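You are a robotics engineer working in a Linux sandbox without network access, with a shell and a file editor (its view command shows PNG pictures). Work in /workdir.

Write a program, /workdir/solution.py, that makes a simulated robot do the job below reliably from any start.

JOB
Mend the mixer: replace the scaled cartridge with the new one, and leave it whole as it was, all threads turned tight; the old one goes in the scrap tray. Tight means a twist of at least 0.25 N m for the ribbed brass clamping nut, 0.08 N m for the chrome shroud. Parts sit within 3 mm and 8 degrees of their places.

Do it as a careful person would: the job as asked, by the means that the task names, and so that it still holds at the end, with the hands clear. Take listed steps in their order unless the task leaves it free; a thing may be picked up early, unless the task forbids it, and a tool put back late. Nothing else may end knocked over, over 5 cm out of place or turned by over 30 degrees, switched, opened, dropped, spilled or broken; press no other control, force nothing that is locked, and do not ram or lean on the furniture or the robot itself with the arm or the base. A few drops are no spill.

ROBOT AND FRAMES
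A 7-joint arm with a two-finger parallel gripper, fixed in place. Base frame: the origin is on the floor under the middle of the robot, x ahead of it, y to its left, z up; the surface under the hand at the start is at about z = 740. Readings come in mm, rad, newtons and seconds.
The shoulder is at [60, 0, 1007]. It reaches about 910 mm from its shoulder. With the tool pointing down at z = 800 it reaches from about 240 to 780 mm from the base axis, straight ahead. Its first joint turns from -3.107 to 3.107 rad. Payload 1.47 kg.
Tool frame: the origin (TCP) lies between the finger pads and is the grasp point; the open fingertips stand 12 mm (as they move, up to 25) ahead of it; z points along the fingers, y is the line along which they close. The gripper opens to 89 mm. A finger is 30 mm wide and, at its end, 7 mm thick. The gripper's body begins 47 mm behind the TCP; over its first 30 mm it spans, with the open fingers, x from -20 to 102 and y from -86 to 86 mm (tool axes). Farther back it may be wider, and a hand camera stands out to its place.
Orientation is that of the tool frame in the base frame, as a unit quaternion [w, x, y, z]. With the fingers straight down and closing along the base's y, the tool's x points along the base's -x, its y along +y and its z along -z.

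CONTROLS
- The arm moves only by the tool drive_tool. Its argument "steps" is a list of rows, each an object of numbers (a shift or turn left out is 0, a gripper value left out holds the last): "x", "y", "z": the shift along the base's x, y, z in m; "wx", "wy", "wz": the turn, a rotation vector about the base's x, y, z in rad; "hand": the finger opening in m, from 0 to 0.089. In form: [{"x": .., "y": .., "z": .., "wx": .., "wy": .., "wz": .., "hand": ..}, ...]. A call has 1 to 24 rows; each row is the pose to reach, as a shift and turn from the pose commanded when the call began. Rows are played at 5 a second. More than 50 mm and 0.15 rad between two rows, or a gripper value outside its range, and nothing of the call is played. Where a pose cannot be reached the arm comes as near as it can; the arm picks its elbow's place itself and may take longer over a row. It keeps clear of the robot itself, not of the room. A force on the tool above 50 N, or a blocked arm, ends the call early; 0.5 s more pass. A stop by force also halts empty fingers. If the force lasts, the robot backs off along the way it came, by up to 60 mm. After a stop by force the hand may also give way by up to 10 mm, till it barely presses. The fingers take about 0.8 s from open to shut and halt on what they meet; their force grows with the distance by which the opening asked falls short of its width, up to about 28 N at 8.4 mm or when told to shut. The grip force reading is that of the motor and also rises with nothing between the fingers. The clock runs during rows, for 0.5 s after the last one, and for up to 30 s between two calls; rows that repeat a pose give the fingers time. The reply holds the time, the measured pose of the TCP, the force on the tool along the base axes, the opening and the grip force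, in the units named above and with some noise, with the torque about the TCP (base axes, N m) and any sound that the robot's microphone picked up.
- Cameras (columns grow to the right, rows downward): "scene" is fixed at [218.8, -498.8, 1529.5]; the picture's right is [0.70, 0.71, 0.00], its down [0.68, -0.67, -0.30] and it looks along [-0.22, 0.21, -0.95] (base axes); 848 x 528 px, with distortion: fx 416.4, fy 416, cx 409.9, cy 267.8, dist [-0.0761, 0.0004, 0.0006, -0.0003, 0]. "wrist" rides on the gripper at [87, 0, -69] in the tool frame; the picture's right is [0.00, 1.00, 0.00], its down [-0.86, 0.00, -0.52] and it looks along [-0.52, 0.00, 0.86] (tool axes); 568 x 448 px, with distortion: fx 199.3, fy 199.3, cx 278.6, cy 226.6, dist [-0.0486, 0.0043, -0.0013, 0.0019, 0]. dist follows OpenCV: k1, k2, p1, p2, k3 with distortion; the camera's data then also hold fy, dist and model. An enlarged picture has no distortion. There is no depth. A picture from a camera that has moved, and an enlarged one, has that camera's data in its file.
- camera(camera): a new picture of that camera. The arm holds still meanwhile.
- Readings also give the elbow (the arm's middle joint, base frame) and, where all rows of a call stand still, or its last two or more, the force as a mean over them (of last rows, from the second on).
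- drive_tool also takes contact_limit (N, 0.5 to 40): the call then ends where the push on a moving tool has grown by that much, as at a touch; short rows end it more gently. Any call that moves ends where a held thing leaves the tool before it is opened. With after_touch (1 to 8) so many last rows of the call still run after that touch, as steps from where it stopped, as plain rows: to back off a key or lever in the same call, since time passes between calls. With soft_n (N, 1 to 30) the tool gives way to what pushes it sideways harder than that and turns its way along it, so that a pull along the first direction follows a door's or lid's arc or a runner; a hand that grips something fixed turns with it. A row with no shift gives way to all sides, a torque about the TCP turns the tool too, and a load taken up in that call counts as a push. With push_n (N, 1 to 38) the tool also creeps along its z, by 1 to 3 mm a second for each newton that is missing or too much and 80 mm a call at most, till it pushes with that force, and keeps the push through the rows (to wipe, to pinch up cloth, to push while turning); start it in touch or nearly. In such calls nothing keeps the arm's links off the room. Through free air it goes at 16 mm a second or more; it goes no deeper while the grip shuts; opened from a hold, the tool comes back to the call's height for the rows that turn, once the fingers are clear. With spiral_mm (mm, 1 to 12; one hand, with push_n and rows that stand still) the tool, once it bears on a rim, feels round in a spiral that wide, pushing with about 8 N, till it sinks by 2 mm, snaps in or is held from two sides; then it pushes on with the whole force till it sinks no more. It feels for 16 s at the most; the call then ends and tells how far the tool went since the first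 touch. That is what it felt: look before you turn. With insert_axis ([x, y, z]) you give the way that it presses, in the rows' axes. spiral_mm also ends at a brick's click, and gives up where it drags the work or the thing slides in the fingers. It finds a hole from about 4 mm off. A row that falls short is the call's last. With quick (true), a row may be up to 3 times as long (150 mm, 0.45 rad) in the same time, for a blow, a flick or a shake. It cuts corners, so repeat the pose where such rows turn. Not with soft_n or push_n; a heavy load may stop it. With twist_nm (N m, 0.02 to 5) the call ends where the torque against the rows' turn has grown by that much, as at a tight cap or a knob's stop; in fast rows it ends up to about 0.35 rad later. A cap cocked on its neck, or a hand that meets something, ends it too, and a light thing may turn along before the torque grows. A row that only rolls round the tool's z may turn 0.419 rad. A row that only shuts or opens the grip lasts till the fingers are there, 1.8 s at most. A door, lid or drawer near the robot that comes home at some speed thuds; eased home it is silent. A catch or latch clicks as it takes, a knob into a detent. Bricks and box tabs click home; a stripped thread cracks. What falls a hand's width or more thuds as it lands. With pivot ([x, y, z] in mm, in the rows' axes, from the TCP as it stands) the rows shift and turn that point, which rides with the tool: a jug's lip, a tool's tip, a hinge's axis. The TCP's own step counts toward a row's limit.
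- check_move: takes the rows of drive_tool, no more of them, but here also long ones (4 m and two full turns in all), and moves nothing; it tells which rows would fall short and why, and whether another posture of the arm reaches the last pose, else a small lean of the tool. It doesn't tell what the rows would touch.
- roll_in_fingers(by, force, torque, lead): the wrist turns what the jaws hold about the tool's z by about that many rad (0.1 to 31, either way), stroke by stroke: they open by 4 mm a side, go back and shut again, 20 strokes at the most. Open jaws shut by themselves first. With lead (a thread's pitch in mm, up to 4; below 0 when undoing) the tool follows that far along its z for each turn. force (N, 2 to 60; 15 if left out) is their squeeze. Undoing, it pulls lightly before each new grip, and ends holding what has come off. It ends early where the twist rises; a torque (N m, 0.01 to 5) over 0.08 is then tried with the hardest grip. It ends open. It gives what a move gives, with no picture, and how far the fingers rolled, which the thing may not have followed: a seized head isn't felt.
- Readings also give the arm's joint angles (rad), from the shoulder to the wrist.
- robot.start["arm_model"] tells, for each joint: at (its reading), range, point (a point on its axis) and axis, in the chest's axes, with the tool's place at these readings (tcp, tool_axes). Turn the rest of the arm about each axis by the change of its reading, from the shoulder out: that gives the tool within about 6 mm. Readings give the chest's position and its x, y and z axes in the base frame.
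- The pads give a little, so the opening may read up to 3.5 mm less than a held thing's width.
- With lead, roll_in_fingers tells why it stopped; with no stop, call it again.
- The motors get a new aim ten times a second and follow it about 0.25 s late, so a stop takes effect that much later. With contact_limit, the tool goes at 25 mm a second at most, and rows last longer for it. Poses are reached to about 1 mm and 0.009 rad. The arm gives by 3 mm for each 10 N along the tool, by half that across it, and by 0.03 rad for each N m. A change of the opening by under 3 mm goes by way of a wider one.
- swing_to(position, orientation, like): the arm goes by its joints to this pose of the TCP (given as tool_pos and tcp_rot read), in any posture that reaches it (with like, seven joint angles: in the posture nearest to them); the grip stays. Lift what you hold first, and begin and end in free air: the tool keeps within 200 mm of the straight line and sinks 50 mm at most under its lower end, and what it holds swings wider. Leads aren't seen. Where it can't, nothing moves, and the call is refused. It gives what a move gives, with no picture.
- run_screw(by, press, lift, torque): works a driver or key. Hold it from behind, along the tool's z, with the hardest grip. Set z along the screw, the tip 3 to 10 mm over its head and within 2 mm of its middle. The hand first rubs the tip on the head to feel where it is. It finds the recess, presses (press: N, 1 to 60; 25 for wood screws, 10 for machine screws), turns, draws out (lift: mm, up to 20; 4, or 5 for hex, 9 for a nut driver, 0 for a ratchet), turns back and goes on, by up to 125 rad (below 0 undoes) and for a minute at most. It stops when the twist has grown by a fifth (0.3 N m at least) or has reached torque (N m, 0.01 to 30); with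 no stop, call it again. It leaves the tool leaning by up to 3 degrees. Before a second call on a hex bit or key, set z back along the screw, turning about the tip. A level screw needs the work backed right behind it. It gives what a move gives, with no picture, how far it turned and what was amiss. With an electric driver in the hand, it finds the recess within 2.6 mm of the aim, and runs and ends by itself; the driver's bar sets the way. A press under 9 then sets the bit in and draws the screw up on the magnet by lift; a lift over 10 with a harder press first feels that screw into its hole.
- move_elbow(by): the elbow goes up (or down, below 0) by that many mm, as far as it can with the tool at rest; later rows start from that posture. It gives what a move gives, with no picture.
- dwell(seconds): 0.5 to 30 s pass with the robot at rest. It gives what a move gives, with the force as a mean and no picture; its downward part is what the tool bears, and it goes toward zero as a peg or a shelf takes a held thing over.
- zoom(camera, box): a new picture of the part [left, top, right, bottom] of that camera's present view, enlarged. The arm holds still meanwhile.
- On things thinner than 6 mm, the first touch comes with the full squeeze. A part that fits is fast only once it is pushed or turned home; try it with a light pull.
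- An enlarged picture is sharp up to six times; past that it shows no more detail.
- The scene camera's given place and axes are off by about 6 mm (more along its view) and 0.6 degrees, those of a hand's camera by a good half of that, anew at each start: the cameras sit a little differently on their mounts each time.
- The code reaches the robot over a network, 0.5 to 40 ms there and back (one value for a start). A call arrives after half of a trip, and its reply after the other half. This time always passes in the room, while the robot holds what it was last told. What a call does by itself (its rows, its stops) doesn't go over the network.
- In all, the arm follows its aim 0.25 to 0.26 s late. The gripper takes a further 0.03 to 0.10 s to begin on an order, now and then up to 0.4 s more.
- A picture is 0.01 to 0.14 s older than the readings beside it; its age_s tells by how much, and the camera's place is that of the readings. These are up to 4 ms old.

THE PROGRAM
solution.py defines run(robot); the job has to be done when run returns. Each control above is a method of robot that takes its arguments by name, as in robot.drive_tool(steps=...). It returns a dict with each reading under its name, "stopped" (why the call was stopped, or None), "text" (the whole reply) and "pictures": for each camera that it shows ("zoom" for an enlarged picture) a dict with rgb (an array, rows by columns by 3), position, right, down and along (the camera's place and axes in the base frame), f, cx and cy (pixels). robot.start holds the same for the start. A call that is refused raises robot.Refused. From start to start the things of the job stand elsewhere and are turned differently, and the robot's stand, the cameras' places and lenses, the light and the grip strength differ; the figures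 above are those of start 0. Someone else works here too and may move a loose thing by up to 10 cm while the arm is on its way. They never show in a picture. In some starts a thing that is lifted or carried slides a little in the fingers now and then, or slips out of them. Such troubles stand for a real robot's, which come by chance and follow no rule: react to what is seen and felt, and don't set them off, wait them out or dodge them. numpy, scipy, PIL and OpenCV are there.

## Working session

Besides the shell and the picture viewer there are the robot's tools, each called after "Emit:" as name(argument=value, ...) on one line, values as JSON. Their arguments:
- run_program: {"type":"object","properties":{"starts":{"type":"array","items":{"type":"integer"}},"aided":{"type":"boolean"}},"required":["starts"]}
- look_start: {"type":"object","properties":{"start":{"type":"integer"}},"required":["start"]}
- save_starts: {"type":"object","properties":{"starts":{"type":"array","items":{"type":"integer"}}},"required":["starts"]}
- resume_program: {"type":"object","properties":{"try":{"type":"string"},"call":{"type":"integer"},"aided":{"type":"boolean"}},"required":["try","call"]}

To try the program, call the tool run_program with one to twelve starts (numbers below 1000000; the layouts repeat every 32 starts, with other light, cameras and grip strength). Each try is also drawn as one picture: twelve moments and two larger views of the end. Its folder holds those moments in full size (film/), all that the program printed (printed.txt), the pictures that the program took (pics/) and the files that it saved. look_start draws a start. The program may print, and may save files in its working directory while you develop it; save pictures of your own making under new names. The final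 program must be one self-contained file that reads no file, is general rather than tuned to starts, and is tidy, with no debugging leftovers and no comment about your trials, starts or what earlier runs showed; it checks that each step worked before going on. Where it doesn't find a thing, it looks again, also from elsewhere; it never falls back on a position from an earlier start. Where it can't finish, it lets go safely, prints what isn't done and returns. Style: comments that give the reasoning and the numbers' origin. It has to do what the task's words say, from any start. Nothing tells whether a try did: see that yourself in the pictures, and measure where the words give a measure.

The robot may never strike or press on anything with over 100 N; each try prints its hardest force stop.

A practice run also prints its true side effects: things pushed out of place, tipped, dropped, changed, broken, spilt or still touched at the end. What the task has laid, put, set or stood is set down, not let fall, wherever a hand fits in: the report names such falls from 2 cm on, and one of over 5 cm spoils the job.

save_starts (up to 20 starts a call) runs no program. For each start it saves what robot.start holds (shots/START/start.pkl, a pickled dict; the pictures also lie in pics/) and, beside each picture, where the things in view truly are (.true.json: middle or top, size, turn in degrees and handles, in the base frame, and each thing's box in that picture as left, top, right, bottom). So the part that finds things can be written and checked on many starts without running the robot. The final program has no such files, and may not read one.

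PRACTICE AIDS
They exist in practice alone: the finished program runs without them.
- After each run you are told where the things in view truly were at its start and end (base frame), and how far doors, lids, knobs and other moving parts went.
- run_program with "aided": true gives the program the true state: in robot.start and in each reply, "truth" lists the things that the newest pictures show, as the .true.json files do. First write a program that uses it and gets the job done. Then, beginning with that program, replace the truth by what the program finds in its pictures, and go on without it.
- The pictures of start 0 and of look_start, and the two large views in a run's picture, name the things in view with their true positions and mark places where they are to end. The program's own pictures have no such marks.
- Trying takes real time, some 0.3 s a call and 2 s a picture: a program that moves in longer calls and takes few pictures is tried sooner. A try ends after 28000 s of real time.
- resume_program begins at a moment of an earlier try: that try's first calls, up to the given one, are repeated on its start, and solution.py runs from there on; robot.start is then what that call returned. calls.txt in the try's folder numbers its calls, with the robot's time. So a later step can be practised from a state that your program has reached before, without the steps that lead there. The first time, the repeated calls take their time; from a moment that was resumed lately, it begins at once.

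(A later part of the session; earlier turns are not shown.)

Emit:
run_program(starts=[96,98,99,100,102,103,104,105,106,107,119,122], aided=true)

```text
start 96: the program ran to its end; ended at 835 s after 354 calls; force stops 0; side effects: none; picture: runs/038_start96/film.png
truly, at the start (base frame, mm): new cartridge middle [70.0, -549.0, 776.0], turned 177.0 degrees; chrome mixer lever middle [279.0, -515.0, 891.0], turned -180.0 degrees; chrome shroud middle [250.0, -515.0, 847.0], turned 180.0 degrees; scrap top [40.0, -417.0, 744.0], turned 69.0 degrees; scrap tray middle [40.0, -417.0, 757.0], turned 69.0 degrees
truly, at the end (base frame, mm): chrome mixer lever middle [279.0, -516.0, 891.0], turned 177.0 degrees; chrome shroud middle [250.0, -515.0, 847.0], turned -15.0 degrees; scaled cartridge middle [43.0, -420.0, 780.0], turned 63.0 degrees; scrap top [40.0, -417.0, 744.0], turned 69.0 degrees; scrap tray middle [40.0, -417.0, 757.0], turned 69.0 degrees
.1 4.7 3.8] 
 691.7 #297      turn -2.50 went -1.70 Tz -0.15 F [ 1.8  0.6 -0.1] stopped in row 14: the torque grew by th
 691.7 #297      tighten shroud
 692.8 #298        turn -0.04 went -0.02 Tz 0.14 F [-0.1  0.1  0. ] 
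 694.0 #299        turn -0.04 went -0.03 Tz 0.14 F [-0.1 -0.3  0.4] 
 695.1 #300        turn -0.04 went -0.04 Tz 0.18 F [-0.2 -0.2  0.2] 
 696.2 #301        turn -0.04 went -0.03 Tz 0.12 F [ 0.  -0.2  0.1] 
 697.4 #302        turn -0.04 went -0.03 Tz 0.21 F [-1.3  0.5  0.1] 
 698.5 #303        turn -0.04 went -0.03 Tz 0.32 F [-2.7 -0.  -0. ] 
 698.5 #303      = tighten True cpu 0.0
 701.3 #305  put_on shroud False
 701.3 #305    find shroud
 702.4 #306        swing [-0.6, 0.37, -0.71, 1.77, 0.27, 1.1, 1.99] -> [-0.83, 0.32, -0.44, 1.77, 0.15, 1.09, 2.07] moved 0.4 
 710.3 #310      = look_on_mixer shroud 0.76 [ 249.9 -514.9  819.9] yaw -0.0 tilt 0.0 | err [-0.1  0.1  0.2] ttilt 0 cpu 2.1
 710.3 #310    = in_place True cpu 0.0
 710.3 #310  put_on lever True
 710.3 #310    find lever
 726.1 #317      = look_on_table lever 0.67 [ 250.1 -366.8  740. ] yaw 27.0 tilt 0.0 | err [ 0.6 -0.8 -0. ] ttilt 0 dyaw 0.0 cpu 19.6
 726.1 #317    = in_place False cpu 0.0
 752.8 #320    = pick op 43.6 tool [ 250.4 -366.9  766.6] tilt 0 roll 1.55 cpu 0.1
 757.4 #321    insert 
 761.6 #324      = look_in_hand 0.33 grip [ 0.1  0.3 27.4] [ 249.8 -513.3  910.1] yaw 0.6 tilt 0.4 | err [ 0.3  0.1 -0.7] ttilt 0 dyaw -0.4 cpu 0.2
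 775.0 #334      feel [-0. -0. -8.] -> True went [ 0.1  0.1 -7.1] F [ 0.7  0.7 -1. ]
 782.7 #335      rest {'push_n': 10, 'spiral_mm': 3} went [  0.    0.6 -11.6] F [-0.1  0.9  5.4] stopped in row 3: it sank and bears again, or is held from two sides; the comman | clock: 782.7
 783.9 #336      rest {'push_n': 15} went [ 0.1 -0.2 -0.3] F [-2.   5.7 11. ]  | clock: 783.9
 783.9 #336    = insert [ 250.4 -514.9  875.7] yaw -0.8 tilt 1.6 | err [-0.2  0.1  0.1] ttilt 2 dyaw 0.2 cpu 0.4
 786.8 #338  put_on lever False
 786.8 #338    find lever
 797.3 #344      = look_on_mixer lever 0.64 [ 249.4 -514.5  875.5] yaw -3.8 tilt 0.6 | err [-0.9 -0.4  0.2] ttilt 3 dyaw -0.8 cpu 6.3
 797.3 #344    = in_place True cpu 0.0
 797.3 #344  scrap scaled cartridge True
 797.3 #344    find scaled cartridge
 816.6 #351      = look_on_table scaled cartridge 0.70 [  41.6 -418.5  744.2] yaw -28.2 tilt 0.6 | err [ 0.   0.5 -0.3] ttilt 0 dyaw -1.2 cpu 12.0
 832.8 #353    = find_tray [  39.9 -416.2] true [40.0, -417.0, 744.0] cpu 0.5
The mixer is mended.
 835.2 #354  end

start 98: the program ran to its end; ended at 938 s after 395 calls; force stops 0; side effects: none; picture: runs/038_start98/film.png
truly, at the start (base frame, mm): new cartridge middle [274.0, -606.0, 776.0], turned -1.0 degrees; chrome mixer lever middle [379.0, -515.0, 891.0], turned -180.0 degrees; chrome shroud middle [350.0, -515.0, 847.0], turned 180.0 degrees; scrap top [57.0, -535.0, 744.0], turned 175.0 degrees
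truly, at the end (base frame, mm): chrome mixer lever middle [379.0, -515.0, 891.0], turned 180.0 degrees; chrome shroud middle [350.0, -515.0, 847.0], turned -18.0 degrees; scaled cartridge middle [57.0, -535.0, 780.0], turned -119.0 degrees; scrap top [57.0, -535.0, 744.0], turned 175.0 degrees; scrap tray middle [57.0, -535.0, 757.0], turned 175.0 degrees
 turn -0.04 went -0.03 Tz 0.10 F [ 0.2 -0.1  0. ] 
 789.5 #336        turn -0.04 went -0.03 Tz 0.23 F [-0.2 -0.   0.2] 
 790.6 #337        turn -0.04 went -0.03 Tz 0.45 F [ 1.3 -0.9  0.1] 
 790.6 #337      = tighten True cpu 0.0
 793.7 #339  put_on shroud False
 793.7 #339    find shroud
 794.8 #340        swing [-0.4, 0.59, -0.87, 1.56, 0.48, 1.21, 1.93] -> [-0.62, 0.49, -0.55, 1.57, 0.28, 1.16, 2.05] moved 0.6 
 795.9 #341        swing [-0.62, 0.49, -0.55, 1.57, 0.28, 1.16, 2.05] -> [-0.86, 0.44, -0.26, 1.57, 0.13, 1.14, 2.14] moved 0.2 
 803.8 #345      = look_on_mixer shroud 0.73 [ 350.3 -515.   819.9] yaw 0.1 tilt 0.0 | err [0.3 0.  0.3] ttilt 0 cpu 1.9
 803.8 #345    = in_place True cpu 0.0
 803.8 #345  put_on lever True
 803.8 #345    find lever
 819.7 #352      = look_on_table lever 0.65 [ 351.  -366.4  740. ] yaw 39.5 tilt 0.0 | err [ 0.1 -0.2  0. ] ttilt 0 dyaw 1.5 cpu 16.9
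 819.7 #352    = in_place False cpu 0.0
 856.6 #361    = pick op 42.9 tool [ 350.8 -367.3  766.1] tilt 0 roll -1.59 cpu 0.3
 861.2 #362    insert 
 865.4 #365      = look_in_hand 0.28 grip [ 0.7 -0.3 27.2] [ 347.9 -515.3  910.4] yaw 0.1 tilt 0.4 | err [-0.6 -0.1 -0.5] ttilt 0 dyaw 0.1 cpu 0.3
 877.8 #374      feel [-0. -0. -8.] -> True went [ 1.2 -0.2 -5.5] F [-0.4  0.4  0.3]
 881.1 #375      rest {'push_n': 10, 'spiral_mm': 3} went [ -0.5   0.9 -12.9] F [-1.4  1.9  4.2] stopped in row 3: it sank and bears again, or is held from two sides; the comman | clock: 881.1
 882.2 #376      rest {'push_n': 15} went [ 0.  -0.5 -0.1] F [-2.9  4.7  9.8]  | clock: 882.2
 882.2 #376    = insert [ 350.5 -515.3  875.3] yaw -0.0 tilt 0.7 | err [ 0.1 -0.1 -0.7] ttilt 1 dyaw -0.0 cpu 0.5
 885.5 #378  put_on lever False
 885.5 #378    find lever
 897.8 #384      = look_on_mixer lever 0.66 [ 349.9 -515.   875.1] yaw -0.6 tilt 0.3 | err [-0.6 -0.3  0.2] ttilt 3 dyaw -0.6 cpu 6.3
 897.8 #384    = in_place True cpu 0.0
 897.8 #384  scrap scaled cartridge True
 897.8 #384    find scaled cartridge
 904.8 #385        swing [-0.59, 0.49, -0.6, 1.52, 0.29, 1.22, 1.81] -> [-0.82, 0.44, -0.3, 1.52, 0.14, 1.2, 1.91] moved 0.5 
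 908.7 #388        swing [-1.12, 0.39, -0.5, 1.91, 0.24, 0.9, 1.83] -> [-1.37, 0.35, -0.22, 1.92, 0.1, 0.88, 1.93] moved 0.6 
 918.0 #392      = look_on_table scaled cartridge 0.69 [  59.  -534.9  744.4] yaw 151.3 tilt 0.5 | err [ 0.4  0.7 -0.1] ttilt 0 dyaw 0.3 cpu 12.9
 935.1 #394    = find_tray [  56.2 -536.1] true [57.0, -535.0, 744.0] cpu 0.6
The mixer is mended.
 938.1 #395  end

start 99: the program ran to its end; ended at 895 s after 378 calls; force stops 0; side effects: none; picture: runs/038_start99/film.png
truly, at the start (base frame, mm): new cartridge middle [415.0, 219.0, 776.0], turned 45.0 degrees; chrome mixer lever middle [565.0, 429.0, 891.0], turned -90.0 degrees; chrome shroud middle [565.0, 400.0, 847.0], turned -90.0 degrees; scrap top [622.0, 220.0, 744.0], turned -77.0 degrees
truly, at the end (base frame, mm): chrome mixer lever middle [564.0, 429.0, 891.0], turned -89.0 degrees; chrome shroud middle [565.0, 400.0, 847.0], turned 71.0 degrees; scaled cartridge middle [623.0, 222.0, 780.0], turned 163.0 degrees; scrap top [622.0, 220.0, 744.0], turned -77.0 degrees; scrap tray middle [622.0, 220.0, 757.0], turned -77.0 degrees
ue grew by th
 745.5 #321      tighten shroud
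 746.6 #322        turn -0.04 went -0.02 Tz 0.15 F [ 0.9 -0.4  0.4] 
 747.7 #323        turn -0.04 went -0.04 Tz 0.13 F [ 0.3 -0.3  0.1] 
 748.9 #324        turn -0.04 went -0.03 Tz 0.17 F [ 0.3 -0.7  0.1] 
 750.0 #325        turn -0.04 went -0.03 Tz 0.12 F [-0.1 -0.3 -0.2] 
 751.1 #326        turn -0.04 went -0.04 Tz 0.11 F [-0.1 -0.2  0.1] 
 752.2 #327        turn -0.04 went -0.02 Tz 0.69 F [ 0.2 -0.8  0.1] 
 752.2 #327      = tighten True cpu 0.0
 755.0 #329  put_on shroud False
 755.0 #329    find shroud
 756.1 #330        swing [1.22, 0.84, -0.92, 1.2, 0.65, 1.39, 1.91] -> [1.09, 0.74, -0.67, 1.22, 0.45, 1.32, 2.0] moved 0.2 
 757.1 #331        swing [1.09, 0.74, -0.67, 1.22, 0.45, 1.32, 2.0] -> [0.94, 0.68, -0.4, 1.23, 0.26, 1.28, 2.09] moved 0.4 
 765.0 #335      = look_on_mixer shroud 0.64 [564.9 400.  819.8] yaw 90.2 tilt 0.0 | err [-0.1  0.   0.2] ttilt 0 cpu 2.4
 765.0 #335    = in_place True cpu 0.0
 765.0 #335  put_on lever True
 765.0 #335    find lever
 781.3 #342      = look_on_table lever 0.59 [414.2 398.8 740. ] yaw 136.7 tilt 0.0 | err [ 0.4 -0.6  0. ] ttilt 0 dyaw -1.3 cpu 19.3
 781.3 #342    = in_place False cpu 0.0
 816.1 #348    = pick op 43.3 tool [414.4 398.3 765.8] tilt 0 roll -1.40 cpu 0.2
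 820.7 #349    insert 
 825.0 #352      = look_in_hand 0.31 grip [ 0.4 -0.1 27.1] [565.  400.2 908. ] yaw 90.9 tilt 0.1 | err [ 0.5 -0.2 -0.9] ttilt 0 dyaw -0.1 cpu 0.2
 835.1 #359      feel [ -0.   -0.  -16.2] -> True went [ 0.1  0.1 -2.2] F [ 0.1  0.3 -1.1]
 843.0 #360      rest {'push_n': 10, 'spiral_mm': 3} went [-0.9 -0.6 -9.5] F [-1.3 -1.8  5.3] stopped in row 3: it sank and bears again, or is held from two sides; the comman | clock: 843.0
 844.1 #361      rest {'push_n': 15} went [ 0.5  0.2 -0.6] F [-3.6 -2.8  9.4]  | clock: 844.1
 844.1 #361    = insert [564.9 400.1 875. ] yaw 90.8 tilt 1.6 | err [ 0.2 -0.7 -0.4] ttilt 1 dyaw -0.2 cpu 0.4
 847.4 #363  put_on lever False
 847.4 #363    find lever
 859.9 #369      = look_on_mixer lever 0.67 [564.5 399.7 875.6] yaw 90.8 tilt 0.1 | err [ 0.1 -0.7  0.6] ttilt 3 dyaw -0.2 cpu 6.3
 859.9 #369    = in_place True cpu 0.0
 859.9 #369  scrap scaled cartridge True
 859.9 #369    find scaled cartridge
 877.4 #375      = look_on_table scaled cartridge 0.70 [622.3 220.6 744.4] yaw 73.0 tilt 0.3 | err [-0.1  0.1 -0.1] ttilt 0 dyaw -0.0 cpu 11.2
 892.8 #377    = find_tray [621.6 220.2] true [622.0, 220.0, 744.0] cpu 0.6
The mixer is mended.
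 895.3 #378  end

start 100: the program ran to its end; ended at 888 s after 370 calls; force stops 0; side effects: none; picture: runs/038_start100/film.png
truly, at the start (base frame, mm): new cartridge middle [377.0, -585.0, 776.0], turned -146.0 degrees; chrome mixer lever middle [349.0, -520.0, 891.0], turned -135.0 degrees; chrome shroud middle [329.0, -541.0, 847.0], turned -135.0 degrees; scrap top [98.0, -659.0, 744.0], turned -126.0 degrees; scrap tray middle [98.0, -659.0, 757.0], turned -126.0 degrees
truly, at the end (base frame, mm): chrome mixer lever middle [350.0, -521.0, 891.0], turned -135.0 degrees; chrome shroud middle [329.0, -541.0, 847.0], turned 25.0 degrees; scaled cartridge middle [100.0, -657.0, 780.0], turned 112.0 degrees; scrap top [98.0, -659.0, 744.0], turned -126.0 degrees; scrap tray middle [98.0, -659.0, 757.0], turned -126.0 degrees; leaflet middle [648.0, -472.0, 873.0], turned -138.0 degrees
pu 0.0
 750.3 #316      turn -2.50 went -2.31 Tz -0.02 F [-0.6 -0.7  2.8] 
 753.5 #317      turn -2.50 went -1.67 Tz -0.17 F [ 0.1 -1.1  1.4] stopped in row 14: the torque grew by th
 753.5 #317      tighten shroud
 754.6 #318        turn -0.04 went -0.03 Tz 0.13 F [-0.3 -0.6  0.4] 
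 755.8 #319        turn -0.04 went -0.03 Tz 0.14 F [-0.1 -0.6  0.4] 
 756.9 #320        turn -0.04 went -0.03 Tz 0.13 F [-0.2 -0.1 -0.2] 
 758.1 #321        turn -0.04 went -0.03 Tz 0.13 F [0.1 0.3 0.3] 
 759.2 #322        turn -0.04 went -0.03 Tz 0.18 F [0.  0.2 0.2] 
 760.3 #323        turn -0.04 went -0.02 Tz 0.47 F [ 0.4 -0.3 -0.3] 
 760.3 #323      = tighten True cpu 0.0
 763.2 #325  put_on shroud False
 763.2 #325    find shroud
 770.8 #329      = look_on_mixer shroud 0.71 [ 328.9 -540.9  819.6] yaw 45.0 tilt 0.0 | err [-0.1  0.1 -0.1] ttilt 0 cpu 2.6
 770.8 #329    = in_place True cpu 0.0
 770.8 #329  put_on lever True
 770.8 #329    find lever
 787.3 #336      = look_on_table lever 0.64 [ 264.4 -393.4  740. ] yaw 28.1 tilt 0.0 | err [-0.4  0.1  0. ] ttilt 0 dyaw 1.1 cpu 18.7
 787.3 #336    = in_place False cpu 0.0
 813.4 #339    = pick op 43.7 tool [ 264.1 -393.1  765.5] tilt 0 roll 1.63 cpu 0.1
 818.0 #340    insert 
 822.4 #343      = look_in_hand 0.27 grip [-0.1  0.1 26.7] [ 327.6 -540.4  909.6] yaw 43.9 tilt 0.1 | err [-0.8 -0.5 -0.4] ttilt 0 dyaw -0.1 cpu 0.2
 833.4 #350      feel [ -0.   -0.  -15.3] -> True went [  0.5  -0.4 -11.4] F [-0.8 -0.9  0.3]
 834.5 #351      rest {'push_n': 15} went [ 0.  -0.1 -0.1] F [-2.8  5.3  9.4]  | clock: 834.5
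 834.5 #351    = insert [ 328.8 -541.9  874.8] yaw 44.9 tilt 0.3 | err [-1.  -0.6 -1.2] ttilt 0 dyaw -0.1 cpu 0.4
 837.4 #353  put_on lever False
 837.4 #353    find lever
 849.2 #359      = look_on_mixer lever 0.66 [ 328.9 -541.4  875. ] yaw 45.2 tilt 0.4 | err [-0.9  0.  -0.2] ttilt 3 dyaw 0.2 cpu 6.4
 849.2 #359    = in_place True cpu 0.0
 849.2 #359  scrap scaled cartridge True
 849.2 #359    find scaled cartridge
 856.5 #360        swing [-1.61, 0.57, 0.68, 1.44, -0.37, 1.26, -1.79] -> [-1.37, 0.5, 0.35, 1.44, -0.18, 1.23, -1.9] moved 0.6 
 868.5 #366      = look_on_table scaled cartridge 0.70 [  98.3 -657.7  743.8] yaw 21.9 tilt 0.3 | err [-0.3 -0.3 -0.7] ttilt 0 dyaw -0.1 cpu 11.2
 880.5 #367      swing [-1.16, 0.83, -0.55, 1.24, 0.44, 1.18, 1.78] -> [-1.32, 0.78, -0.3, 1.25, 0.23, 1.14, 1.89] moved 0.5 
 885.1 #369    = find_tray [  97.7 -658.2] true [98.0, -659.0, 744.0] cpu 0.5
The mixer is mended.
 888.2 #370  end

start 102: the program ran to its end; ended at 918 s after 389 calls; force stops 0; side effects: none; picture: runs/038_start102/film.png
truly, at the start (base frame, mm): new cartridge middle [503.0, 350.0, 776.0], turned -87.0 degrees; chrome mixer lever middle [615.0, 379.0, 891.0], turned -90.0 degrees; chrome shroud middle [615.0, 350.0, 847.0], turned -90.0 degrees; scrap top [536.0, 144.0, 744.0], turned -123.0 degrees; scrap tray middle [536.0, 144.0, 757.0], turned -123.0 degrees
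truly, at the end (base frame, mm): chrome mixer lever middle [615.0, 379.0, 891.0], turned -90.0 degrees; chrome shroud middle [615.0, 350.0, 847.0], turned 67.0 degrees; scaled cartridge middle [534.0, 143.0, 780.0], turned -15.0 degrees; scrap top [536.0, 144.0, 744.0], turned -123.0 degrees; scrap tray middle [536.0, 144.0, 757.0], turned -123.0 degrees
  = regrip op 54.2 F [0.1 0.  0.3] cpu 0.0
 773.9 #332      turn -2.50 went -2.32 Tz 0.02 F [-3.8 -1.5  4.4] 
 777.2 #333      turn -2.50 went -1.69 Tz -0.15 F [0.9 0.5 1.2] stopped in row 14: the torque grew by th
 777.2 #333      tighten shroud
 778.3 #334        turn -0.04 went -0.02 Tz 0.15 F [0.1 0.5 0.4] 
 779.4 #335        turn -0.04 went -0.04 Tz 0.11 F [0.1 0.5 0.2] 
 780.5 #336        turn -0.04 went -0.03 Tz 0.14 F [ 0.3  0.1 -0.1] 
 781.6 #337        turn -0.04 went -0.03 Tz 0.17 F [ 0.6  0.1 -0.1] 
 782.7 #338        turn -0.04 went -0.03 Tz 0.32 F [-0.8 -2.4  0.5] 
 782.7 #338      = tighten True cpu 0.0
 785.8 #340  put_on shroud False
 785.8 #340    find shroud
 793.2 #344      = look_on_mixer shroud 0.70 [615.2 350.  820.2] yaw 89.9 tilt 0.0 | err [ 0.2 -0.   0.6] ttilt 0 cpu 2.1
 793.2 #344    = in_place True cpu 0.0
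 793.2 #344  put_on lever True
 793.2 #344    find lever
 799.7 #347        swing [0.31, 0.55, 0.63, 1.73, -0.38, 0.99, -1.75] -> [0.51, 0.49, 0.39, 1.74, -0.22, 0.96, -1.85] moved 0.1 
 809.0 #351      = look_on_table lever 0.66 [446.  429.8 740. ] yaw 137.7 tilt 0.0 | err [-0.1  0.   0. ] ttilt 0 dyaw -0.3 cpu 15.9
 809.0 #351    = in_place False cpu 0.0
 835.3 #357    = pick op 43.9 tool [446.2 429.6 765.4] tilt 0 roll 1.49 cpu 0.1
 839.9 #358    insert 
 844.5 #361      = look_in_hand 0.25 grip [-0.3  0.3 26.5] [614.7 350.2 911.1] yaw 90.3 tilt 0.2 | err [-0.4 -0.2 -0.9] ttilt 0 dyaw 0.3 cpu 0.2
 855.9 #369      feel [-0. -0. -8.] -> True went [-0.4  0.5 -6.6] F [-1.  -0.2  0.7]
 859.1 #370      rest {'push_n': 10, 'spiral_mm': 3} went [ -0.8  -0.9 -13.4] F [-2.1 -1.1  3.6] stopped in row 3: it sank and bears again, or is held from two sides; the comman | clock: 859.1
 860.2 #371      rest {'push_n': 15} went [0.1 0.  0. ] F [-5.2 -3.   9.4]  | clock: 860.2
 860.2 #371    = insert [615.3 349.8 875.3] yaw 89.9 tilt 0.7 | err [ 0.2 -0.7 -0.5] ttilt 1 dyaw -0.1 cpu 0.5
 863.5 #373  put_on lever False
 863.5 #373    find lever
 874.2 #379      = look_on_mixer lever 0.67 [615.2 349.  875.8] yaw 89.2 tilt 0.3 | err [ 0.5 -1.4  0.7] ttilt 3 dyaw -0.8 cpu 7.0
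 874.2 #379    = in_place True cpu 0.0
 874.2 #379  scrap scaled cartridge True
 874.2 #379    find scaled cartridge
 893.9 #386      = look_on_table scaled cartridge 0.57 [535.1 143.9 744.8] yaw 149.1 tilt 1.1 | err [-0.8  2.   0.3] ttilt 0 dyaw -105.9 cpu 17.3
 915.4 #388    = find_tray [534.4 142.7] true [536.0, 144.0, 744.0] cpu 0.6
The mixer is mended.
 917.8 #389  end

start 103: the program ran to its end; ended at 904 s after 386 calls; force stops 0; side effects: none; picture: runs/038_start103/film.png
truly, at the start (base frame, mm): new cartridge middle [725.0, 274.0, 776.0], turned 12.0 degrees; chrome mixer lever middle [615.0, 279.0, 891.0], turned -90.0 degrees; chrome shroud middle [615.0, 250.0, 847.0], turned -90.0 degrees; scrap top [578.0, 68.0, 744.0], turned 32.0 degrees; scrap tray middle [578.0, 68.0, 757.0], turned 32.0 degrees
truly, at the end (base frame, mm): chrome mixer lever middle [615.0, 279.0, 891.0], turned -90.0 degrees; chrome shroud middle [615.0, 250.0, 847.0], turned 72.0 degrees; scaled cartridge middle [576.0, 72.0, 780.0], turned 162.0 degrees; scrap top [578.0, 68.0, 744.0], turned 32.0 degrees; scrap tray middle [578.0, 68.0, 757.0], turned 32.0 degrees
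rip op 54.0 F [-1.5 -0.8  0.7] cpu 0.0
 751.6 #325      turn -2.50 went -2.32 Tz 0.00 F [-5.9 -1.1  5. ] 
 755.9 #326      turn -2.50 went -2.33 Tz -0.03 F [-4.9 -0.3  3.4] 
 762.7 #329      = regrip op 53.7 F [ 0.2 -0.1 -0. ] cpu 0.0
 767.0 #330      turn -2.50 went -2.31 Tz 0.01 F [-4.4 -0.8  3.5] 
 770.3 #331      turn -2.50 went -1.69 Tz -0.08 F [0.4 1.6 1. ] stopped in row 14: the torque grew by th
 770.3 #331      tighten shroud
 771.4 #332        turn -0.04 went -0.02 Tz 0.15 F [0.3 0.7 0.1] 
 772.6 #333        turn -0.04 went -0.03 Tz 0.15 F [ 0.  -0.4 -0.1] 
 773.7 #334        turn -0.04 went -0.03 Tz 0.13 F [ 0.4 -0.1 -0.1] 
 774.8 #335        turn -0.04 went -0.03 Tz 0.15 F [ 0.1 -0.6  0.3] 
 776.0 #336        turn -0.04 went -0.02 Tz 0.50 F [-0.2 -1.  -0.2] 
 776.0 #336      = tighten True cpu 0.0
 778.8 #338  put_on shroud False
 778.8 #338    find shroud
 786.5 #342      = look_on_mixer shroud 0.74 [615.1 250.2 820.5] yaw 90.1 tilt 0.0 | err [0.1 0.2 0.8] ttilt 0 cpu 2.0
 786.5 #342    = in_place True cpu 0.0
 786.5 #342  put_on lever True
 786.5 #342    find lever
 802.4 #349      = look_on_table lever 0.67 [464.2 250.  740. ] yaw 122.0 tilt 0.0 | err [0.  0.3 0. ] ttilt 0 dyaw -0.0 cpu 16.6
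 802.4 #349    = in_place False cpu 0.0
 826.0 #352    = pick op 43.4 tool [464.  249.7 766. ] tilt 0 roll 1.62 cpu 0.1
 830.6 #353    insert 
 834.8 #356      = look_in_hand 0.32 grip [-0.2  0.2 26.9] [613.  250.6 908.4] yaw 89.5 tilt 0.3 | err [-0.6  0.2 -0.6] ttilt 0 dyaw -0.5 cpu 0.3
 849.3 #366      feel [ -0.  -0. -16.] -> True went [  0.2   0.1 -11.5] F [ 0.3 -0.3  0.8]
 850.4 #367      rest {'push_n': 15} went [ 0.3  0.  -0.1] F [-3.4 -1.4  9.1]  | clock: 850.4
 850.4 #367    = insert [615.5 251.1 875.4] yaw 90.0 tilt 0.8 | err [ 0.3  0.7 -0.6] ttilt 1 dyaw 0.0 cpu 0.4
 853.7 #369  put_on lever False
 853.7 #369    find lever
 864.2 #375      = look_on_mixer lever 0.64 [615.4 250.2 875.6] yaw 90.1 tilt 0.7 | err [ 0.3 -0.4  0.9] ttilt 3 dyaw 0.1 cpu 6.4
 864.2 #375    = in_place True cpu 0.0
 864.2 #375  scrap scaled cartridge True
 864.2 #375    find scaled cartridge
 871.4 #376        swing [-0.02, 0.56, 0.61, 1.43, -0.33, 1.25, -1.81] -> [0.16, 0.52, 0.36, 1.43, -0.19, 1.23, -1.89] moved 0.5 
 884.4 #383      = look_on_table scaled cartridge 0.68 [575.4  70.6 744.7] yaw 72.0 tilt 0.7 | err [ 0.2 -0.1  0.2] ttilt 0 dyaw 0.0 cpu 12.7
 901.4 #385    = find_tray [578.9  67.2] true [578.0, 68.0, 744.0] cpu 0.6
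The mixer is mended.
 903.7 #386  end

start 104: the program ran to its end; ended at 880 s after 367 calls; force stops 0; side effects: none; picture: runs/038_start104/film.png
truly, at the start (base frame, mm): new cartridge middle [448.0, -437.0, 776.0], turned 141.0 degrees; chrome mixer lever middle [562.0, -308.0, 891.0], turned -135.0 degrees; chrome shroud middle [541.0, -329.0, 847.0], turned -135.0 degrees; scrap top [443.0, -613.0, 744.0], turned -138.0 degrees
truly, at the end (base frame, mm): chrome mixer lever middle [561.0, -309.0, 891.0], turned -134.0 degrees; chrome shroud middle [541.0, -329.0, 847.0], turned 24.0 degrees; scaled cartridge middle [444.0, -616.0, 780.0], turned -67.0 degrees; scrap top [443.0, -613.0, 744.0], turned -138.0 degrees; scrap tray middle [443.0, -613.0, 757.0], turned -138.0 degrees
 F [ 0.1 -0.4  0.2] 
 742.5 #310        turn -0.04 went -0.03 Tz 0.18 F [ 0.1 -0.2 -0.1] 
 743.6 #311        turn -0.04 went -0.03 Tz 0.17 F [-0.1 -0.4 -0.3] 
 744.7 #312        turn -0.04 went -0.03 Tz 0.11 F [ 0.1 -0.   0.2] 
 745.9 #313        turn -0.04 went -0.03 Tz 0.24 F [ 0.2 -0.4 -0.2] 
 747.0 #314        turn -0.04 went -0.02 Tz 0.65 F [ 1.6 -0.2 -0. ] 
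 747.0 #314      = tighten True cpu 0.0
 749.9 #316  put_on shroud False
 749.9 #316    find shroud
 750.9 #317        swing [-0.03, 0.51, -0.72, 1.6, 0.35, 1.17, 1.94] -> [-0.23, 0.44, -0.45, 1.61, 0.2, 1.14, 2.04] moved 0.6 
 752.0 #318        swing [-0.23, 0.44, -0.45, 1.61, 0.2, 1.14, 2.04] -> [-0.48, 0.41, -0.14, 1.61, 0.06, 1.13, 2.12] moved 0.6 
 759.9 #322      = look_on_mixer shroud 0.73 [ 540.8 -329.1  820. ] yaw 45.1 tilt 0.0 | err [-0.2 -0.1  0.3] ttilt 0 cpu 1.9
 759.9 #322    = in_place True cpu 0.0
 759.9 #322  put_on lever True
 759.9 #322    find lever
 775.5 #329      = look_on_table lever 0.54 [ 434.2 -223.2  740. ] yaw 59.8 tilt 0.0 | err [-0.4  0.6 -0. ] ttilt 0 dyaw 0.8 cpu 17.7
 775.5 #329    = in_place False cpu 0.0
 800.3 #332    = pick op 43.5 tool [ 433.7 -223.1  766.3] tilt 0 roll 1.62 cpu 0.1
 804.9 #333    insert 
 809.1 #336      = look_in_hand 0.31 grip [-0.3 -0.  26.7] [ 540.8 -328.2  910.7] yaw 44.6 tilt 0.1 | err [ 0.1 -0.1 -0.3] ttilt 0 dyaw 0.6 cpu 0.2
 824.6 #347      feel [ -0.   -0.  -17.2] -> True went [ -0.3   0.2 -12.4] F [-0.6  0.3  0.7]
 825.7 #348      rest {'push_n': 15} went [ 0.4 -0.2 -0.1] F [-3.2  1.8  9. ]  | clock: 825.7
 825.7 #348    = insert [ 540.9 -329.7  875.7] yaw 45.2 tilt 0.5 | err [-0.  -0.3 -0.3] ttilt 0 dyaw 0.2 cpu 0.4
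 829.0 #350  put_on lever False
 829.0 #350    find lever
 840.0 #356      = look_on_mixer lever 0.70 [ 540.6 -330.4  875.6] yaw 45.0 tilt 0.9 | err [-0.  -1.   0.2] ttilt 3 dyaw -1.0 cpu 6.2
 840.0 #356    = in_place True cpu 0.0
 840.0 #356  scrap scaled cartridge True
 840.0 #356    find scaled cartridge
 847.0 #357        swing [-1.13, 0.48, 0.66, 1.57, -0.31, 1.21, -1.8] -> [-0.86, 0.42, 0.32, 1.57, -0.15, 1.18, -1.9] moved 0.9 
 859.4 #363      = look_on_table scaled cartridge 0.63 [ 444.9 -615.1  744.3] yaw -162.2 tilt 0.7 | err [-0.4 -0.  -0.2] ttilt 0 dyaw -5.2 cpu 11.5
 871.5 #364      swing [-0.83, 1.06, -0.46, 0.78, 0.41, 1.37, 1.86] -> [-0.93, 1.03, -0.2, 0.79, 0.17, 1.34, 1.94] moved 0.7 
 876.2 #366    = find_tray [ 441.9 -613.9] true [443.0, -613.0, 744.0] cpu 0.7
The mixer is mended.
 879.8 #367  end

start 105: the program ran to its end; ended at 869 s after 363 calls; force stops 0; side effects: none; picture: runs/038_start105/film.png
truly, at the start (base frame, mm): new cartridge middle [408.0, 191.0, 776.0], turned 164.0 degrees; chrome mixer lever middle [565.0, 379.0, 891.0], turned -90.0 degrees; chrome shroud middle [565.0, 350.0, 847.0], turned -90.0 degrees; scrap top [664.0, 61.0, 744.0], turned -118.0 degrees; scrap tray middle [664.0, 61.0, 757.0], turned -118.0 degrees
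truly, at the end (base frame, mm): chrome mixer lever middle [566.0, 380.0, 891.0], turned -90.0 degrees; chrome shroud middle [565.0, 350.0, 847.0], turned 73.0 degrees; scaled cartridge middle [664.0, 58.0, 780.0], turned -29.0 degrees; scrap top [664.0, 61.0, 744.0], turned -118.0 degrees; scrap tray middle [664.0, 61.0, 757.0], turned -118.0 degrees
0.1  0.   1.6] cpu 0.0
 722.9 #307      turn -2.50 went -2.33 Tz 0.00 F [-1.9 -0.3  3.4] 
 726.2 #308      turn -2.50 went -1.68 Tz -0.14 F [-0.7  1.4  0.6] stopped in row 14: the torque grew by th
 726.2 #308      tighten shroud
 727.3 #309        turn -0.04 went -0.03 Tz 0.12 F [-1.8  1.5  0.4] 
 728.4 #310        turn -0.04 went -0.03 Tz 0.10 F [-0.9  0.9  0.3] 
 729.6 #311        turn -0.04 went -0.04 Tz 0.13 F [-0.5  0.3  0.3] 
 730.7 #312        turn -0.04 went -0.03 Tz 0.12 F [-0.1  0.2  0.1] 
 731.8 #313        turn -0.04 went -0.03 Tz 0.26 F [ 0.3  0.9 -0.1] 
 733.0 #314        turn -0.04 went -0.03 Tz 0.46 F [ 0.9  3.1 -0.2] 
 733.0 #314      = tighten True cpu 0.0
 735.8 #316  put_on shroud False
 735.8 #316    find shroud
 743.6 #320      = look_on_mixer shroud 0.71 [564.9 350.4 820.2] yaw 90.1 tilt 0.0 | err [-0.1  0.4  0.6] ttilt 0 cpu 2.3
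 743.6 #320    = in_place True cpu 0.0
 743.6 #320  put_on lever True
 743.6 #320    find lever
 759.9 #327      = look_on_table lever 0.68 [416.1 350.1 740. ] yaw 134.9 tilt 0.0 | err [-0.1  0.3  0. ] ttilt 0 dyaw 0.9 cpu 18.7
 759.9 #327    = in_place False cpu 0.0
 794.4 #333    = pick op 43.6 tool [415.7 350.1 765.6] tilt 0 roll -1.46 cpu 0.2
 799.0 #334    insert 
 803.4 #337      = look_in_hand 0.30 grip [-0.3  0.1 26.5] [565.7 349.2 909.2] yaw 90.0 tilt 0.0 | err [-0.3 -0.2 -0.8] ttilt 0 dyaw -0.0 cpu 0.2
 813.2 #343      feel [ -0.   -0.  -15.5] -> True went [ -0.2   0.4 -11.1] F [-0.5  0.2 -0.3]
 814.3 #344      rest {'push_n': 15} went [ 0.   0.  -0.1] F [-4.5 -3.4  9.7]  | clock: 814.3
 814.3 #344    = insert [565.6 350.9 875.3] yaw 90.0 tilt 0.3 | err [-0.4 -0.6 -0.6] ttilt 0 dyaw -0.0 cpu 0.4
 817.2 #346  put_on lever False
 817.2 #346    find lever
 829.6 #352      = look_on_mixer lever 0.69 [565.5 350.  875.4] yaw 89.1 tilt 0.7 | err [-0.  -1.2  0.1] ttilt 3 dyaw -0.9 cpu 6.1
 829.6 #352    = in_place True cpu 0.0
 829.6 #352  scrap scaled cartridge True
 829.6 #352    find scaled cartridge
 839.5 #355        swing [0.5, 0.62, -0.52, 1.57, 0.35, 1.04, 1.78] -> [0.29, 0.57, -0.24, 1.58, 0.16, 1.01, 1.89] moved 0.5 
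 848.8 #359      = look_on_table scaled cartridge 0.73 [664.5  59.3 744.3] yaw -119.3 tilt 0.3 | err [-0.2  0.2 -0.2] ttilt 0 dyaw -0.3 cpu 11.5
 861.1 #360      swing [-0.26, 0.61, 0.45, 1.58, -0.3, 1.02, -1.82] -> [-0.04, 0.57, 0.17, 1.58, -0.11, 1.0, -1.94] moved 0.5 
 865.7 #362    = find_tray [664.   62.2] true [664.0, 61.0, 744.0] cpu 0.5
The mixer is mended.
 868.8 #363  end

start 106: the program ran to its end; ended at 935 s after 399 calls; force stops 0; side effects: none; picture: runs/038_start106/film.png
truly, at the start (base frame, mm): new cartridge middle [521.0, 117.0, 776.0], turned -45.0 degrees; chrome mixer lever middle [615.0, 280.0, 891.0], turned -90.0 degrees; chrome shroud middle [615.0, 250.0, 847.0], turned -90.0 degrees; scrap top [761.0, 193.0, 744.0], turned 113.0 degrees
truly, at the end (base frame, mm): chrome mixer lever middle [616.0, 279.0, 891.0], turned -91.0 degrees; chrome shroud middle [615.0, 250.0, 847.0], turned 73.0 degrees; scaled cartridge middle [762.0, 195.0, 780.0], turned 170.0 degrees; scrap top [761.0, 193.0, 744.0], turned 113.0 degrees; scrap tray middle [761.0, 193.0, 757.0], turned 113.0 degrees
ent -2.31 Tz -0.04 F [0.  0.3 0.2] 
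 800.3 #344      turn -2.50 went -1.61 Tz -0.17 F [-0.1 -0.4  0.7] stopped in row 13: the torque grew by th
 800.3 #344      tighten shroud
 801.4 #345        turn -0.04 went -0.02 Tz 0.15 F [-0.6  0.3  0.5] 
 802.5 #346        turn -0.04 went -0.04 Tz 0.18 F [-3.4  0.1  0.8] 
 803.7 #347        turn -0.04 went -0.03 Tz 0.13 F [-1.1  1.2 -0.2] 
 804.8 #348        turn -0.04 went -0.04 Tz 0.14 F [-0.5  0.5  0. ] 
 805.9 #349        turn -0.04 went -0.03 Tz 0.12 F [-1.6  1.4  0. ] 
 807.2 #350        turn -0.04 went -0.01 Tz 0.74 F [-1.5  1.6  0.2] 
 807.2 #350      = tighten True cpu 0.0
 810.9 #352  put_on shroud False
 810.9 #352    find shroud
 818.4 #356      = look_on_mixer shroud 0.71 [614.8 250.1 820.1] yaw 89.9 tilt 0.0 | err [-0.2  0.1  0.4] ttilt 0 cpu 2.5
 818.4 #356    = in_place True cpu 0.0
 818.4 #356  put_on lever True
 818.4 #356    find lever
 825.3 #358        swing [0.12, 0.08, 0.45, 2.08, -0.05, 0.99, -1.96] -> [0.33, 0.08, 0.23, 2.08, -0.02, 0.99, -1.98] moved 0.2 
 836.0 #364      = look_on_table lever 0.69 [465.1 252.3 740. ] yaw 121.0 tilt 0.0 | err [ 0.4 -0.2  0. ] ttilt 0 dyaw -0.0 cpu 15.7
 836.0 #364    = in_place False cpu 0.0
 862.2 #370    = pick op 43.6 tool [465.4 252.1 765.6] tilt 0 roll 1.51 cpu 0.1
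 866.8 #371    insert 
 871.0 #374      = look_in_hand 0.27 grip [-0.3  0.4 26.8] [615.2 249.4 908.2] yaw 90.1 tilt 0.1 | err [ 0.2 -0.  -0.8] ttilt 0 dyaw 0.1 cpu 0.2
 879.9 #380      feel [-0. -0. -8.] -> True went [-0.2 -0.2 -6.7] F [-0.6  0.6 -0.1]
 882.6 #381      rest {'push_n': 10, 'spiral_mm': 3} went [ -0.3   0.2 -12.7] F [-2.   0.3  3.2] stopped in row 3: it sank and bears again, or is held from two sides; the comman | clock: 882.6
 883.7 #382      rest {'push_n': 15} went [ 0.1  0.  -0.1] F [-5.3 -1.7  9.8]  | clock: 883.7
 883.7 #382    = insert [614.9 249.8 875.2] yaw 90.0 tilt 0.6 | err [-0.2 -0.7 -0.6] ttilt 1 dyaw 0.0 cpu 0.4
 887.0 #384  put_on lever False
 887.0 #384    find lever
 897.6 #390      = look_on_mixer lever 0.63 [615.7 250.2 875.9] yaw 88.2 tilt 1.1 | err [0.6 0.1 0.4] ttilt 3 dyaw -0.8 cpu 7.2
 897.6 #390    = in_place True cpu 0.0
 897.6 #390  scrap scaled cartridge True
 897.6 #390    find scaled cartridge
 916.0 #396      = look_on_table scaled cartridge 0.66 [761.9 193.  744.2] yaw 79.8 tilt 0.3 | err [ 0.1 -0.4 -0.3] ttilt 0 dyaw -0.2 cpu 11.8
 932.1 #398    = find_tray [761.9 193. ] true [761.0, 193.0, 744.0] cpu 0.6
The mixer is mended.
 935.0 #399  end

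start 107: the program ran to its end; ended at 901 s after 384 calls; force stops 0; side effects: none; picture: runs/038_start107/film.png
truly, at the start (base frame, mm): new cartridge middle [450.0, 135.0, 776.0], turned 45.0 degrees; chrome mixer lever middle [565.0, 329.0, 891.0], turned -90.0 degrees; chrome shroud middle [565.0, 300.0, 847.0], turned -90.0 degrees; scrap top [620.0, 11.0, 744.0], turned -77.0 degrees
truly, at the end (base frame, mm): chrome mixer lever middle [565.0, 329.0, 891.0], turned -90.0 degrees; chrome shroud middle [565.0, 300.0, 847.0], turned 71.0 degrees; scaled cartridge middle [619.0, 11.0, 780.0], turned -166.0 degrees; scrap top [620.0, 11.0, 744.0], turned -77.0 degrees; scrap tray middle [620.0, 11.0, 757.0], turned -77.0 degrees
0.02 F [-2.1  0.8  2.8] 
 743.8 #321      = regrip op 53.6 F [0.2 0.3 0.2] cpu 0.0
 748.1 #322      turn -2.50 went -2.34 Tz -0.03 F [ 1.  -1.3  2.2] 
 751.3 #323      turn -2.50 went -1.66 Tz -0.13 F [ 1.4 -0.9  0.7] stopped in row 14: the torque grew by th
 751.3 #323      tighten shroud
 752.5 #324        turn -0.04 went -0.03 Tz 0.10 F [ 0.9 -0.9 -0. ] 
 753.6 #325        turn -0.04 went -0.03 Tz 0.09 F [ 0.3 -0.1  0.2] 
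 754.7 #326        turn -0.04 went -0.03 Tz 0.14 F [ 0.  -0.   0.1] 
 755.9 #327        turn -0.04 went -0.03 Tz 0.14 F [ 0.1 -0.1  0.2] 
 757.0 #328        turn -0.04 went -0.03 Tz 0.13 F [ 0.2  0.  -0.3] 
 758.1 #329        turn -0.04 went -0.03 Tz 0.23 F [-1.  -2.3  0.6] 
 759.2 #330        turn -0.04 went -0.03 Tz 0.33 F [-2.  -3.8  1. ] 
 759.2 #330      = tighten True cpu 0.0
 762.5 #332  put_on shroud False
 762.5 #332    find shroud
 770.2 #336      = look_on_mixer shroud 0.72 [565.  300.  819.6] yaw 89.9 tilt 0.0 | err [ 0.   0.  -0.1] ttilt 0 cpu 2.1
 770.2 #336    = in_place True cpu 0.0
 770.2 #336  put_on lever True
 770.2 #336    find lever
 786.4 #343      = look_on_table lever 0.62 [416.2 300.3 740. ] yaw 130.1 tilt 0.0 | err [-0.2 -0.8 -0. ] ttilt 0 dyaw 0.1 cpu 18.6
 786.4 #343    = in_place False cpu 0.0
 822.9 #350    = pick op 43.1 tool [416.4 300.2 766.3] tilt 0 roll -1.52 cpu 0.4
 827.5 #351    insert 
 831.7 #354      = look_in_hand 0.30 grip [ 0.2  0.  27.8] [564.2 302.2 910.8] yaw 90.1 tilt 0.3 | err [ 0.1 -0.3 -1.1] ttilt 0 dyaw 0.1 cpu 0.2
 847.2 #365      feel [ -0.   -0.  -16.1] -> True went [  0.1   0.1 -12.3] F [-1.3  0.   0.4]
 848.4 #366      rest {'push_n': 15} went [ 0.1  0.  -0.1] F [-2.8 -1.9  9.2]  | clock: 848.4
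 848.4 #366    = insert [565.4 299.7 874.7] yaw 89.7 tilt 0.8 | err [ 0.3 -0.8 -1.3] ttilt 1 dyaw -0.3 cpu 0.3
 851.7 #368  put_on lever False
 851.7 #368    find lever
 863.9 #374      = look_on_mixer lever 0.71 [565.2 299.6 875.3] yaw 90.0 tilt 0.4 | err [ 0.2 -0.9  0.5] ttilt 3 dyaw 0.0 cpu 5.9
 863.9 #374    = in_place True cpu 0.0
 863.9 #374  scrap scaled cartridge True
 863.9 #374    find scaled cartridge
 873.4 #377        swing [0.54, 0.48, -0.61, 1.8, 0.33, 0.96, 1.79] -> [0.31, 0.43, -0.34, 1.81, 0.17, 0.94, 1.89] moved 0.2 
 882.7 #381      = look_on_table scaled cartridge 0.72 [619.    9.1 744. ] yaw 102.8 tilt 0.3 | err [-0.2 -0.3 -0.5] ttilt 0 dyaw -1.2 cpu 10.9
 897.9 #383    = find_tray [618.9  11.9] true [620.0, 11.0, 744.0] cpu 0.5
The mixer is mended.
 900.9 #384  end

start 119: the program ran to its end; ended at 1208 s after 520 calls; force stops 0; side effects: none; picture: runs/038_start119/film.png
truly, at the start (base frame, mm): new cartridge middle [745.0, -278.0, 776.0], turned -93.0 degrees; chrome mixer lever middle [703.0, -167.0, 891.0], turned -135.0 degrees; chrome shroud middle [682.0, -188.0, 847.0], turned -135.0 degrees; scrap top [498.0, -255.0, 744.0], turned -162.0 degrees; scrap tray middle [498.0, -255.0, 757.0], turned -162.0 degrees
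truly, at the end (base frame, mm): chrome mixer lever middle [703.0, -167.0, 891.0], turned -134.0 degrees; chrome shroud middle [682.0, -188.0, 847.0], turned -172.0 degrees; scaled cartridge middle [499.0, -255.0, 780.0], turned 122.0 degrees; scrap top [498.0, -255.0, 744.0], turned -162.0 degrees; scrap tray middle [498.0, -255.0, 757.0], turned -162.0 degrees
F [ 4.4 -1.4  1. ] 
1061.2 #460      turn -2.50 went -1.68 Tz -0.12 F [0.8 0.  0.3] stopped in row 14: the torque grew by th
1061.2 #460      tighten shroud
1062.3 #461        turn -0.04 went -0.02 Tz 0.10 F [-1.2  0.2  0.8] 
1063.5 #462        turn -0.04 went -0.03 Tz 0.13 F [1.5 0.1 0.1] 
1064.6 #463        turn -0.04 went -0.03 Tz 0.15 F [-0.6  0.7  1.8] 
1065.7 #464        turn -0.04 went -0.03 Tz 0.15 F [ 0.2 -0.2  1. ] 
1066.8 #465        turn -0.04 went -0.02 Tz 0.40 F [-0.2 -0.7  0.2] 
1066.8 #465      = tighten True cpu 0.0
1069.7 #467  put_on shroud False
1069.7 #467    find shroud
1070.7 #468        swing [-0.01, 0.73, -0.46, 1.17, 0.32, 1.32, 1.94] -> [-0.19, 0.69, -0.17, 1.17, 0.12, 1.3, 2.04] moved 0.5 
1078.4 #472      = look_on_mixer shroud 0.73 [ 682.3 -187.5  820. ] yaw 45.1 tilt 0.0 | err [0.3 0.5 0.3] ttilt 0 cpu 2.4
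1078.4 #472    = in_place True cpu 0.0
1078.4 #472  put_on lever True
1078.4 #472    find lever
1085.1 #474        swing [-0.73, 0.25, 0.61, 1.91, -0.16, 1.03, -1.88] -> [-0.44, 0.21, 0.29, 1.91, -0.07, 1.03, -1.95] moved 0.5 
1095.8 #480      = look_on_table lever 0.65 [575.  -82.8 740. ] yaw 80.2 tilt 0.0 | err [-0.1  0.4  0. ] ttilt 0 dyaw 0.2 cpu 18.2
1095.8 #480    = in_place False cpu 0.0
1131.3 #487    = pick op 43.8 tool [574.7 -82.9 765.3] tilt 0 roll -1.52 cpu 0.4
1135.8 #488    insert 
1140.0 #491      = look_in_hand 0.29 grip [ 0.2  0.1 26.2] [ 683.4 -186.   909.6] yaw 46.1 tilt 0.4 | err [ 0.2  0.6 -0.2] ttilt 0 dyaw 0.1 cpu 0.3
1153.0 #500      feel [ -0.   -0.  -17.2] -> True went [  0.   -0.8 -12.7] F [ 0.7 -0.2  0.4]
1154.1 #501      rest {'push_n': 15} went [ 0.2 -0.1 -0.1] F [-3.9  1.8  9.1]  | clock: 1154.1
1154.1 #501    = insert [ 682.9 -187.9  875.4] yaw 45.3 tilt 0.3 | err [-0.   0.4 -0.5] ttilt 0 dyaw 0.3 cpu 0.4
1157.4 #503  put_on lever False
1157.4 #503    find lever
1169.5 #509      = look_on_mixer lever 0.64 [ 682.8 -187.6  875.6] yaw 46.9 tilt 1.5 | err [-0.3  0.6 -0.1] ttilt 3 dyaw 0.9 cpu 7.3
1169.5 #509    = in_place True cpu 0.0
1169.5 #509  scrap scaled cartridge True
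1169.5 #509    find scaled cartridge
1177.3 #510        swing [0.02, 0.73, -0.53, 1.13, 0.35, 1.37, 1.83] -> [-0.13, 0.68, -0.26, 1.14, 0.17, 1.34, 1.92] moved 0.4 
1189.0 #516      = look_on_table scaled cartridge 0.65 [ 497.1 -255.4  744.5] yaw 31.1 tilt 0.3 | err [-0.4  0.4  0. ] ttilt 0 dyaw -0.9 cpu 12.8
1206.0 #518    = find_tray [ 499.3 -253.3] true [498.0, -255.0, 744.0] cpu 0.6
The mixer is mended.
1208.2 #519  end

start 122: the program ran to its end; ended at 967 s after 418 calls; force stops 0; side effects: none; picture: runs/038_start122/film.png
truly, at the start (base frame, mm): new cartridge middle [719.0, 416.0, 776.0], turned 101.0 degrees; chrome mixer lever middle [565.0, 429.0, 891.0], turned -90.0 degrees; chrome shroud middle [565.0, 400.0, 847.0], turned -90.0 degrees; scrap top [510.0, 184.0, 744.0], turned 72.0 degrees; scrap tray middle [510.0, 184.0, 757.0], turned 72.0 degrees
truly, at the end (base frame, mm): chrome mixer lever middle [565.0, 430.0, 891.0], turned -91.0 degrees; chrome shroud middle [565.0, 400.0, 847.0], turned 70.0 degrees; scaled cartridge middle [506.0, 182.0, 780.0], turned -16.0 degrees; scrap top [510.0, 184.0, 744.0], turned 72.0 degrees; scrap tray middle [510.0, 184.0, 757.0], turned 72.0 degrees
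ent -2.32 Tz 0.00 F [1.4 2.6 2.5] 
 811.0 #358      = regrip op 54.0 F [-0.1  0.1  0.1] cpu 0.0
 815.3 #359      turn -2.50 went -2.32 Tz 0.06 F [-4.7 -4.2  3.6] 
 818.5 #360      turn -2.50 went -1.67 Tz -0.04 F [-1.2  0.6  0.5] stopped in row 14: the torque grew by th
 818.5 #360      tighten shroud
 819.6 #361        turn -0.04 went -0.03 Tz 0.16 F [-0.2  0.1  0.2] 
 820.8 #362        turn -0.04 went -0.03 Tz 0.16 F [-0.2  0.2 -0.1] 
 821.9 #363        turn -0.04 went -0.04 Tz 0.13 F [ 1.8 -0.3  0.2] 
 823.8 #364        turn -0.04 went -0.03 Tz 0.14 F [ 1.2  0.1 -0.1] 
 824.9 #365        turn -0.04 went -0.02 Tz 0.62 F [ 0.6 -0.1 -0.1] 
 824.9 #365      = tighten True cpu 0.0
 828.7 #367  put_on shroud False
 828.7 #367    find shroud
 836.2 #371      = look_on_mixer shroud 0.68 [565.  400.2 819.8] yaw 90.1 tilt 0.0 | err [-0.   0.2  0.1] ttilt 0 cpu 2.0
 836.2 #371    = in_place True cpu 0.0
 836.2 #371  put_on lever True
 836.2 #371    find lever
 842.5 #373        swing [0.31, 0.31, 0.6, 1.83, -0.2, 1.06, -1.86] -> [0.59, 0.27, 0.28, 1.83, -0.09, 1.05, -1.94] moved 0.2 
 853.2 #379      = look_on_table lever 0.67 [417.1 401.  740. ] yaw 139.5 tilt 0.0 | err [-0.6 -0.4  0. ] ttilt 0 dyaw 1.5 cpu 17.2
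 853.2 #379    = in_place False cpu 0.0
 889.1 #387    = pick op 43.7 tool [416.6 400.9 765.7] tilt 0 roll -1.56 cpu 0.4
 893.7 #388    insert 
 898.1 #391      = look_in_hand 0.27 grip [-0.4 -0.  26.7] [564.2 400.3 906.7] yaw 89.6 tilt 0.3 | err [-0.7 -0.2 -0.2] ttilt 0 dyaw -0.4 cpu 0.2
 910.1 #399      feel [ -0.   -0.  -16.2] -> True went [  0.1   0.  -11.8] F [-1.   0.4  0.6]
 911.2 #400      rest {'push_n': 15} went [ 0.   0.1 -0.1] F [-5.3 -3.2  9.1]  | clock: 911.2
 911.2 #400    = insert [565.2 400.7 875.3] yaw 90.1 tilt 0.2 | err [ 0.1  0.3 -0.8] ttilt 0 dyaw 0.1 cpu 0.4
 914.5 #402  put_on lever False
 914.5 #402    find lever
 926.9 #408      = look_on_mixer lever 0.70 [564.9 400.3 875.3] yaw 89.7 tilt 0.4 | err [ 0.  -1.2  0.5] ttilt 3 dyaw 0.7 cpu 7.1
 926.9 #408    = in_place True cpu 0.0
 926.9 #408  scrap scaled cartridge True
 926.9 #408    find scaled cartridge
 934.6 #409        swing [1.02, 0.7, -0.56, 1.19, 0.35, 1.34, 1.83] -> [0.86, 0.66, -0.3, 1.2, 0.19, 1.31, 1.91] moved 0.8 
 946.5 #415      = look_on_table scaled cartridge 0.64 [506.3 183.7 744.4] yaw -105.4 tilt 0.5 | err [ 0.1  0.1 -0.2] ttilt 0 dyaw 0.6 cpu 13.5
 964.3 #417    = find_tray [511.  184.2] true [510.0, 184.0, 744.0] cpu 0.5
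The mixer is mended.
 966.7 #418  end
```

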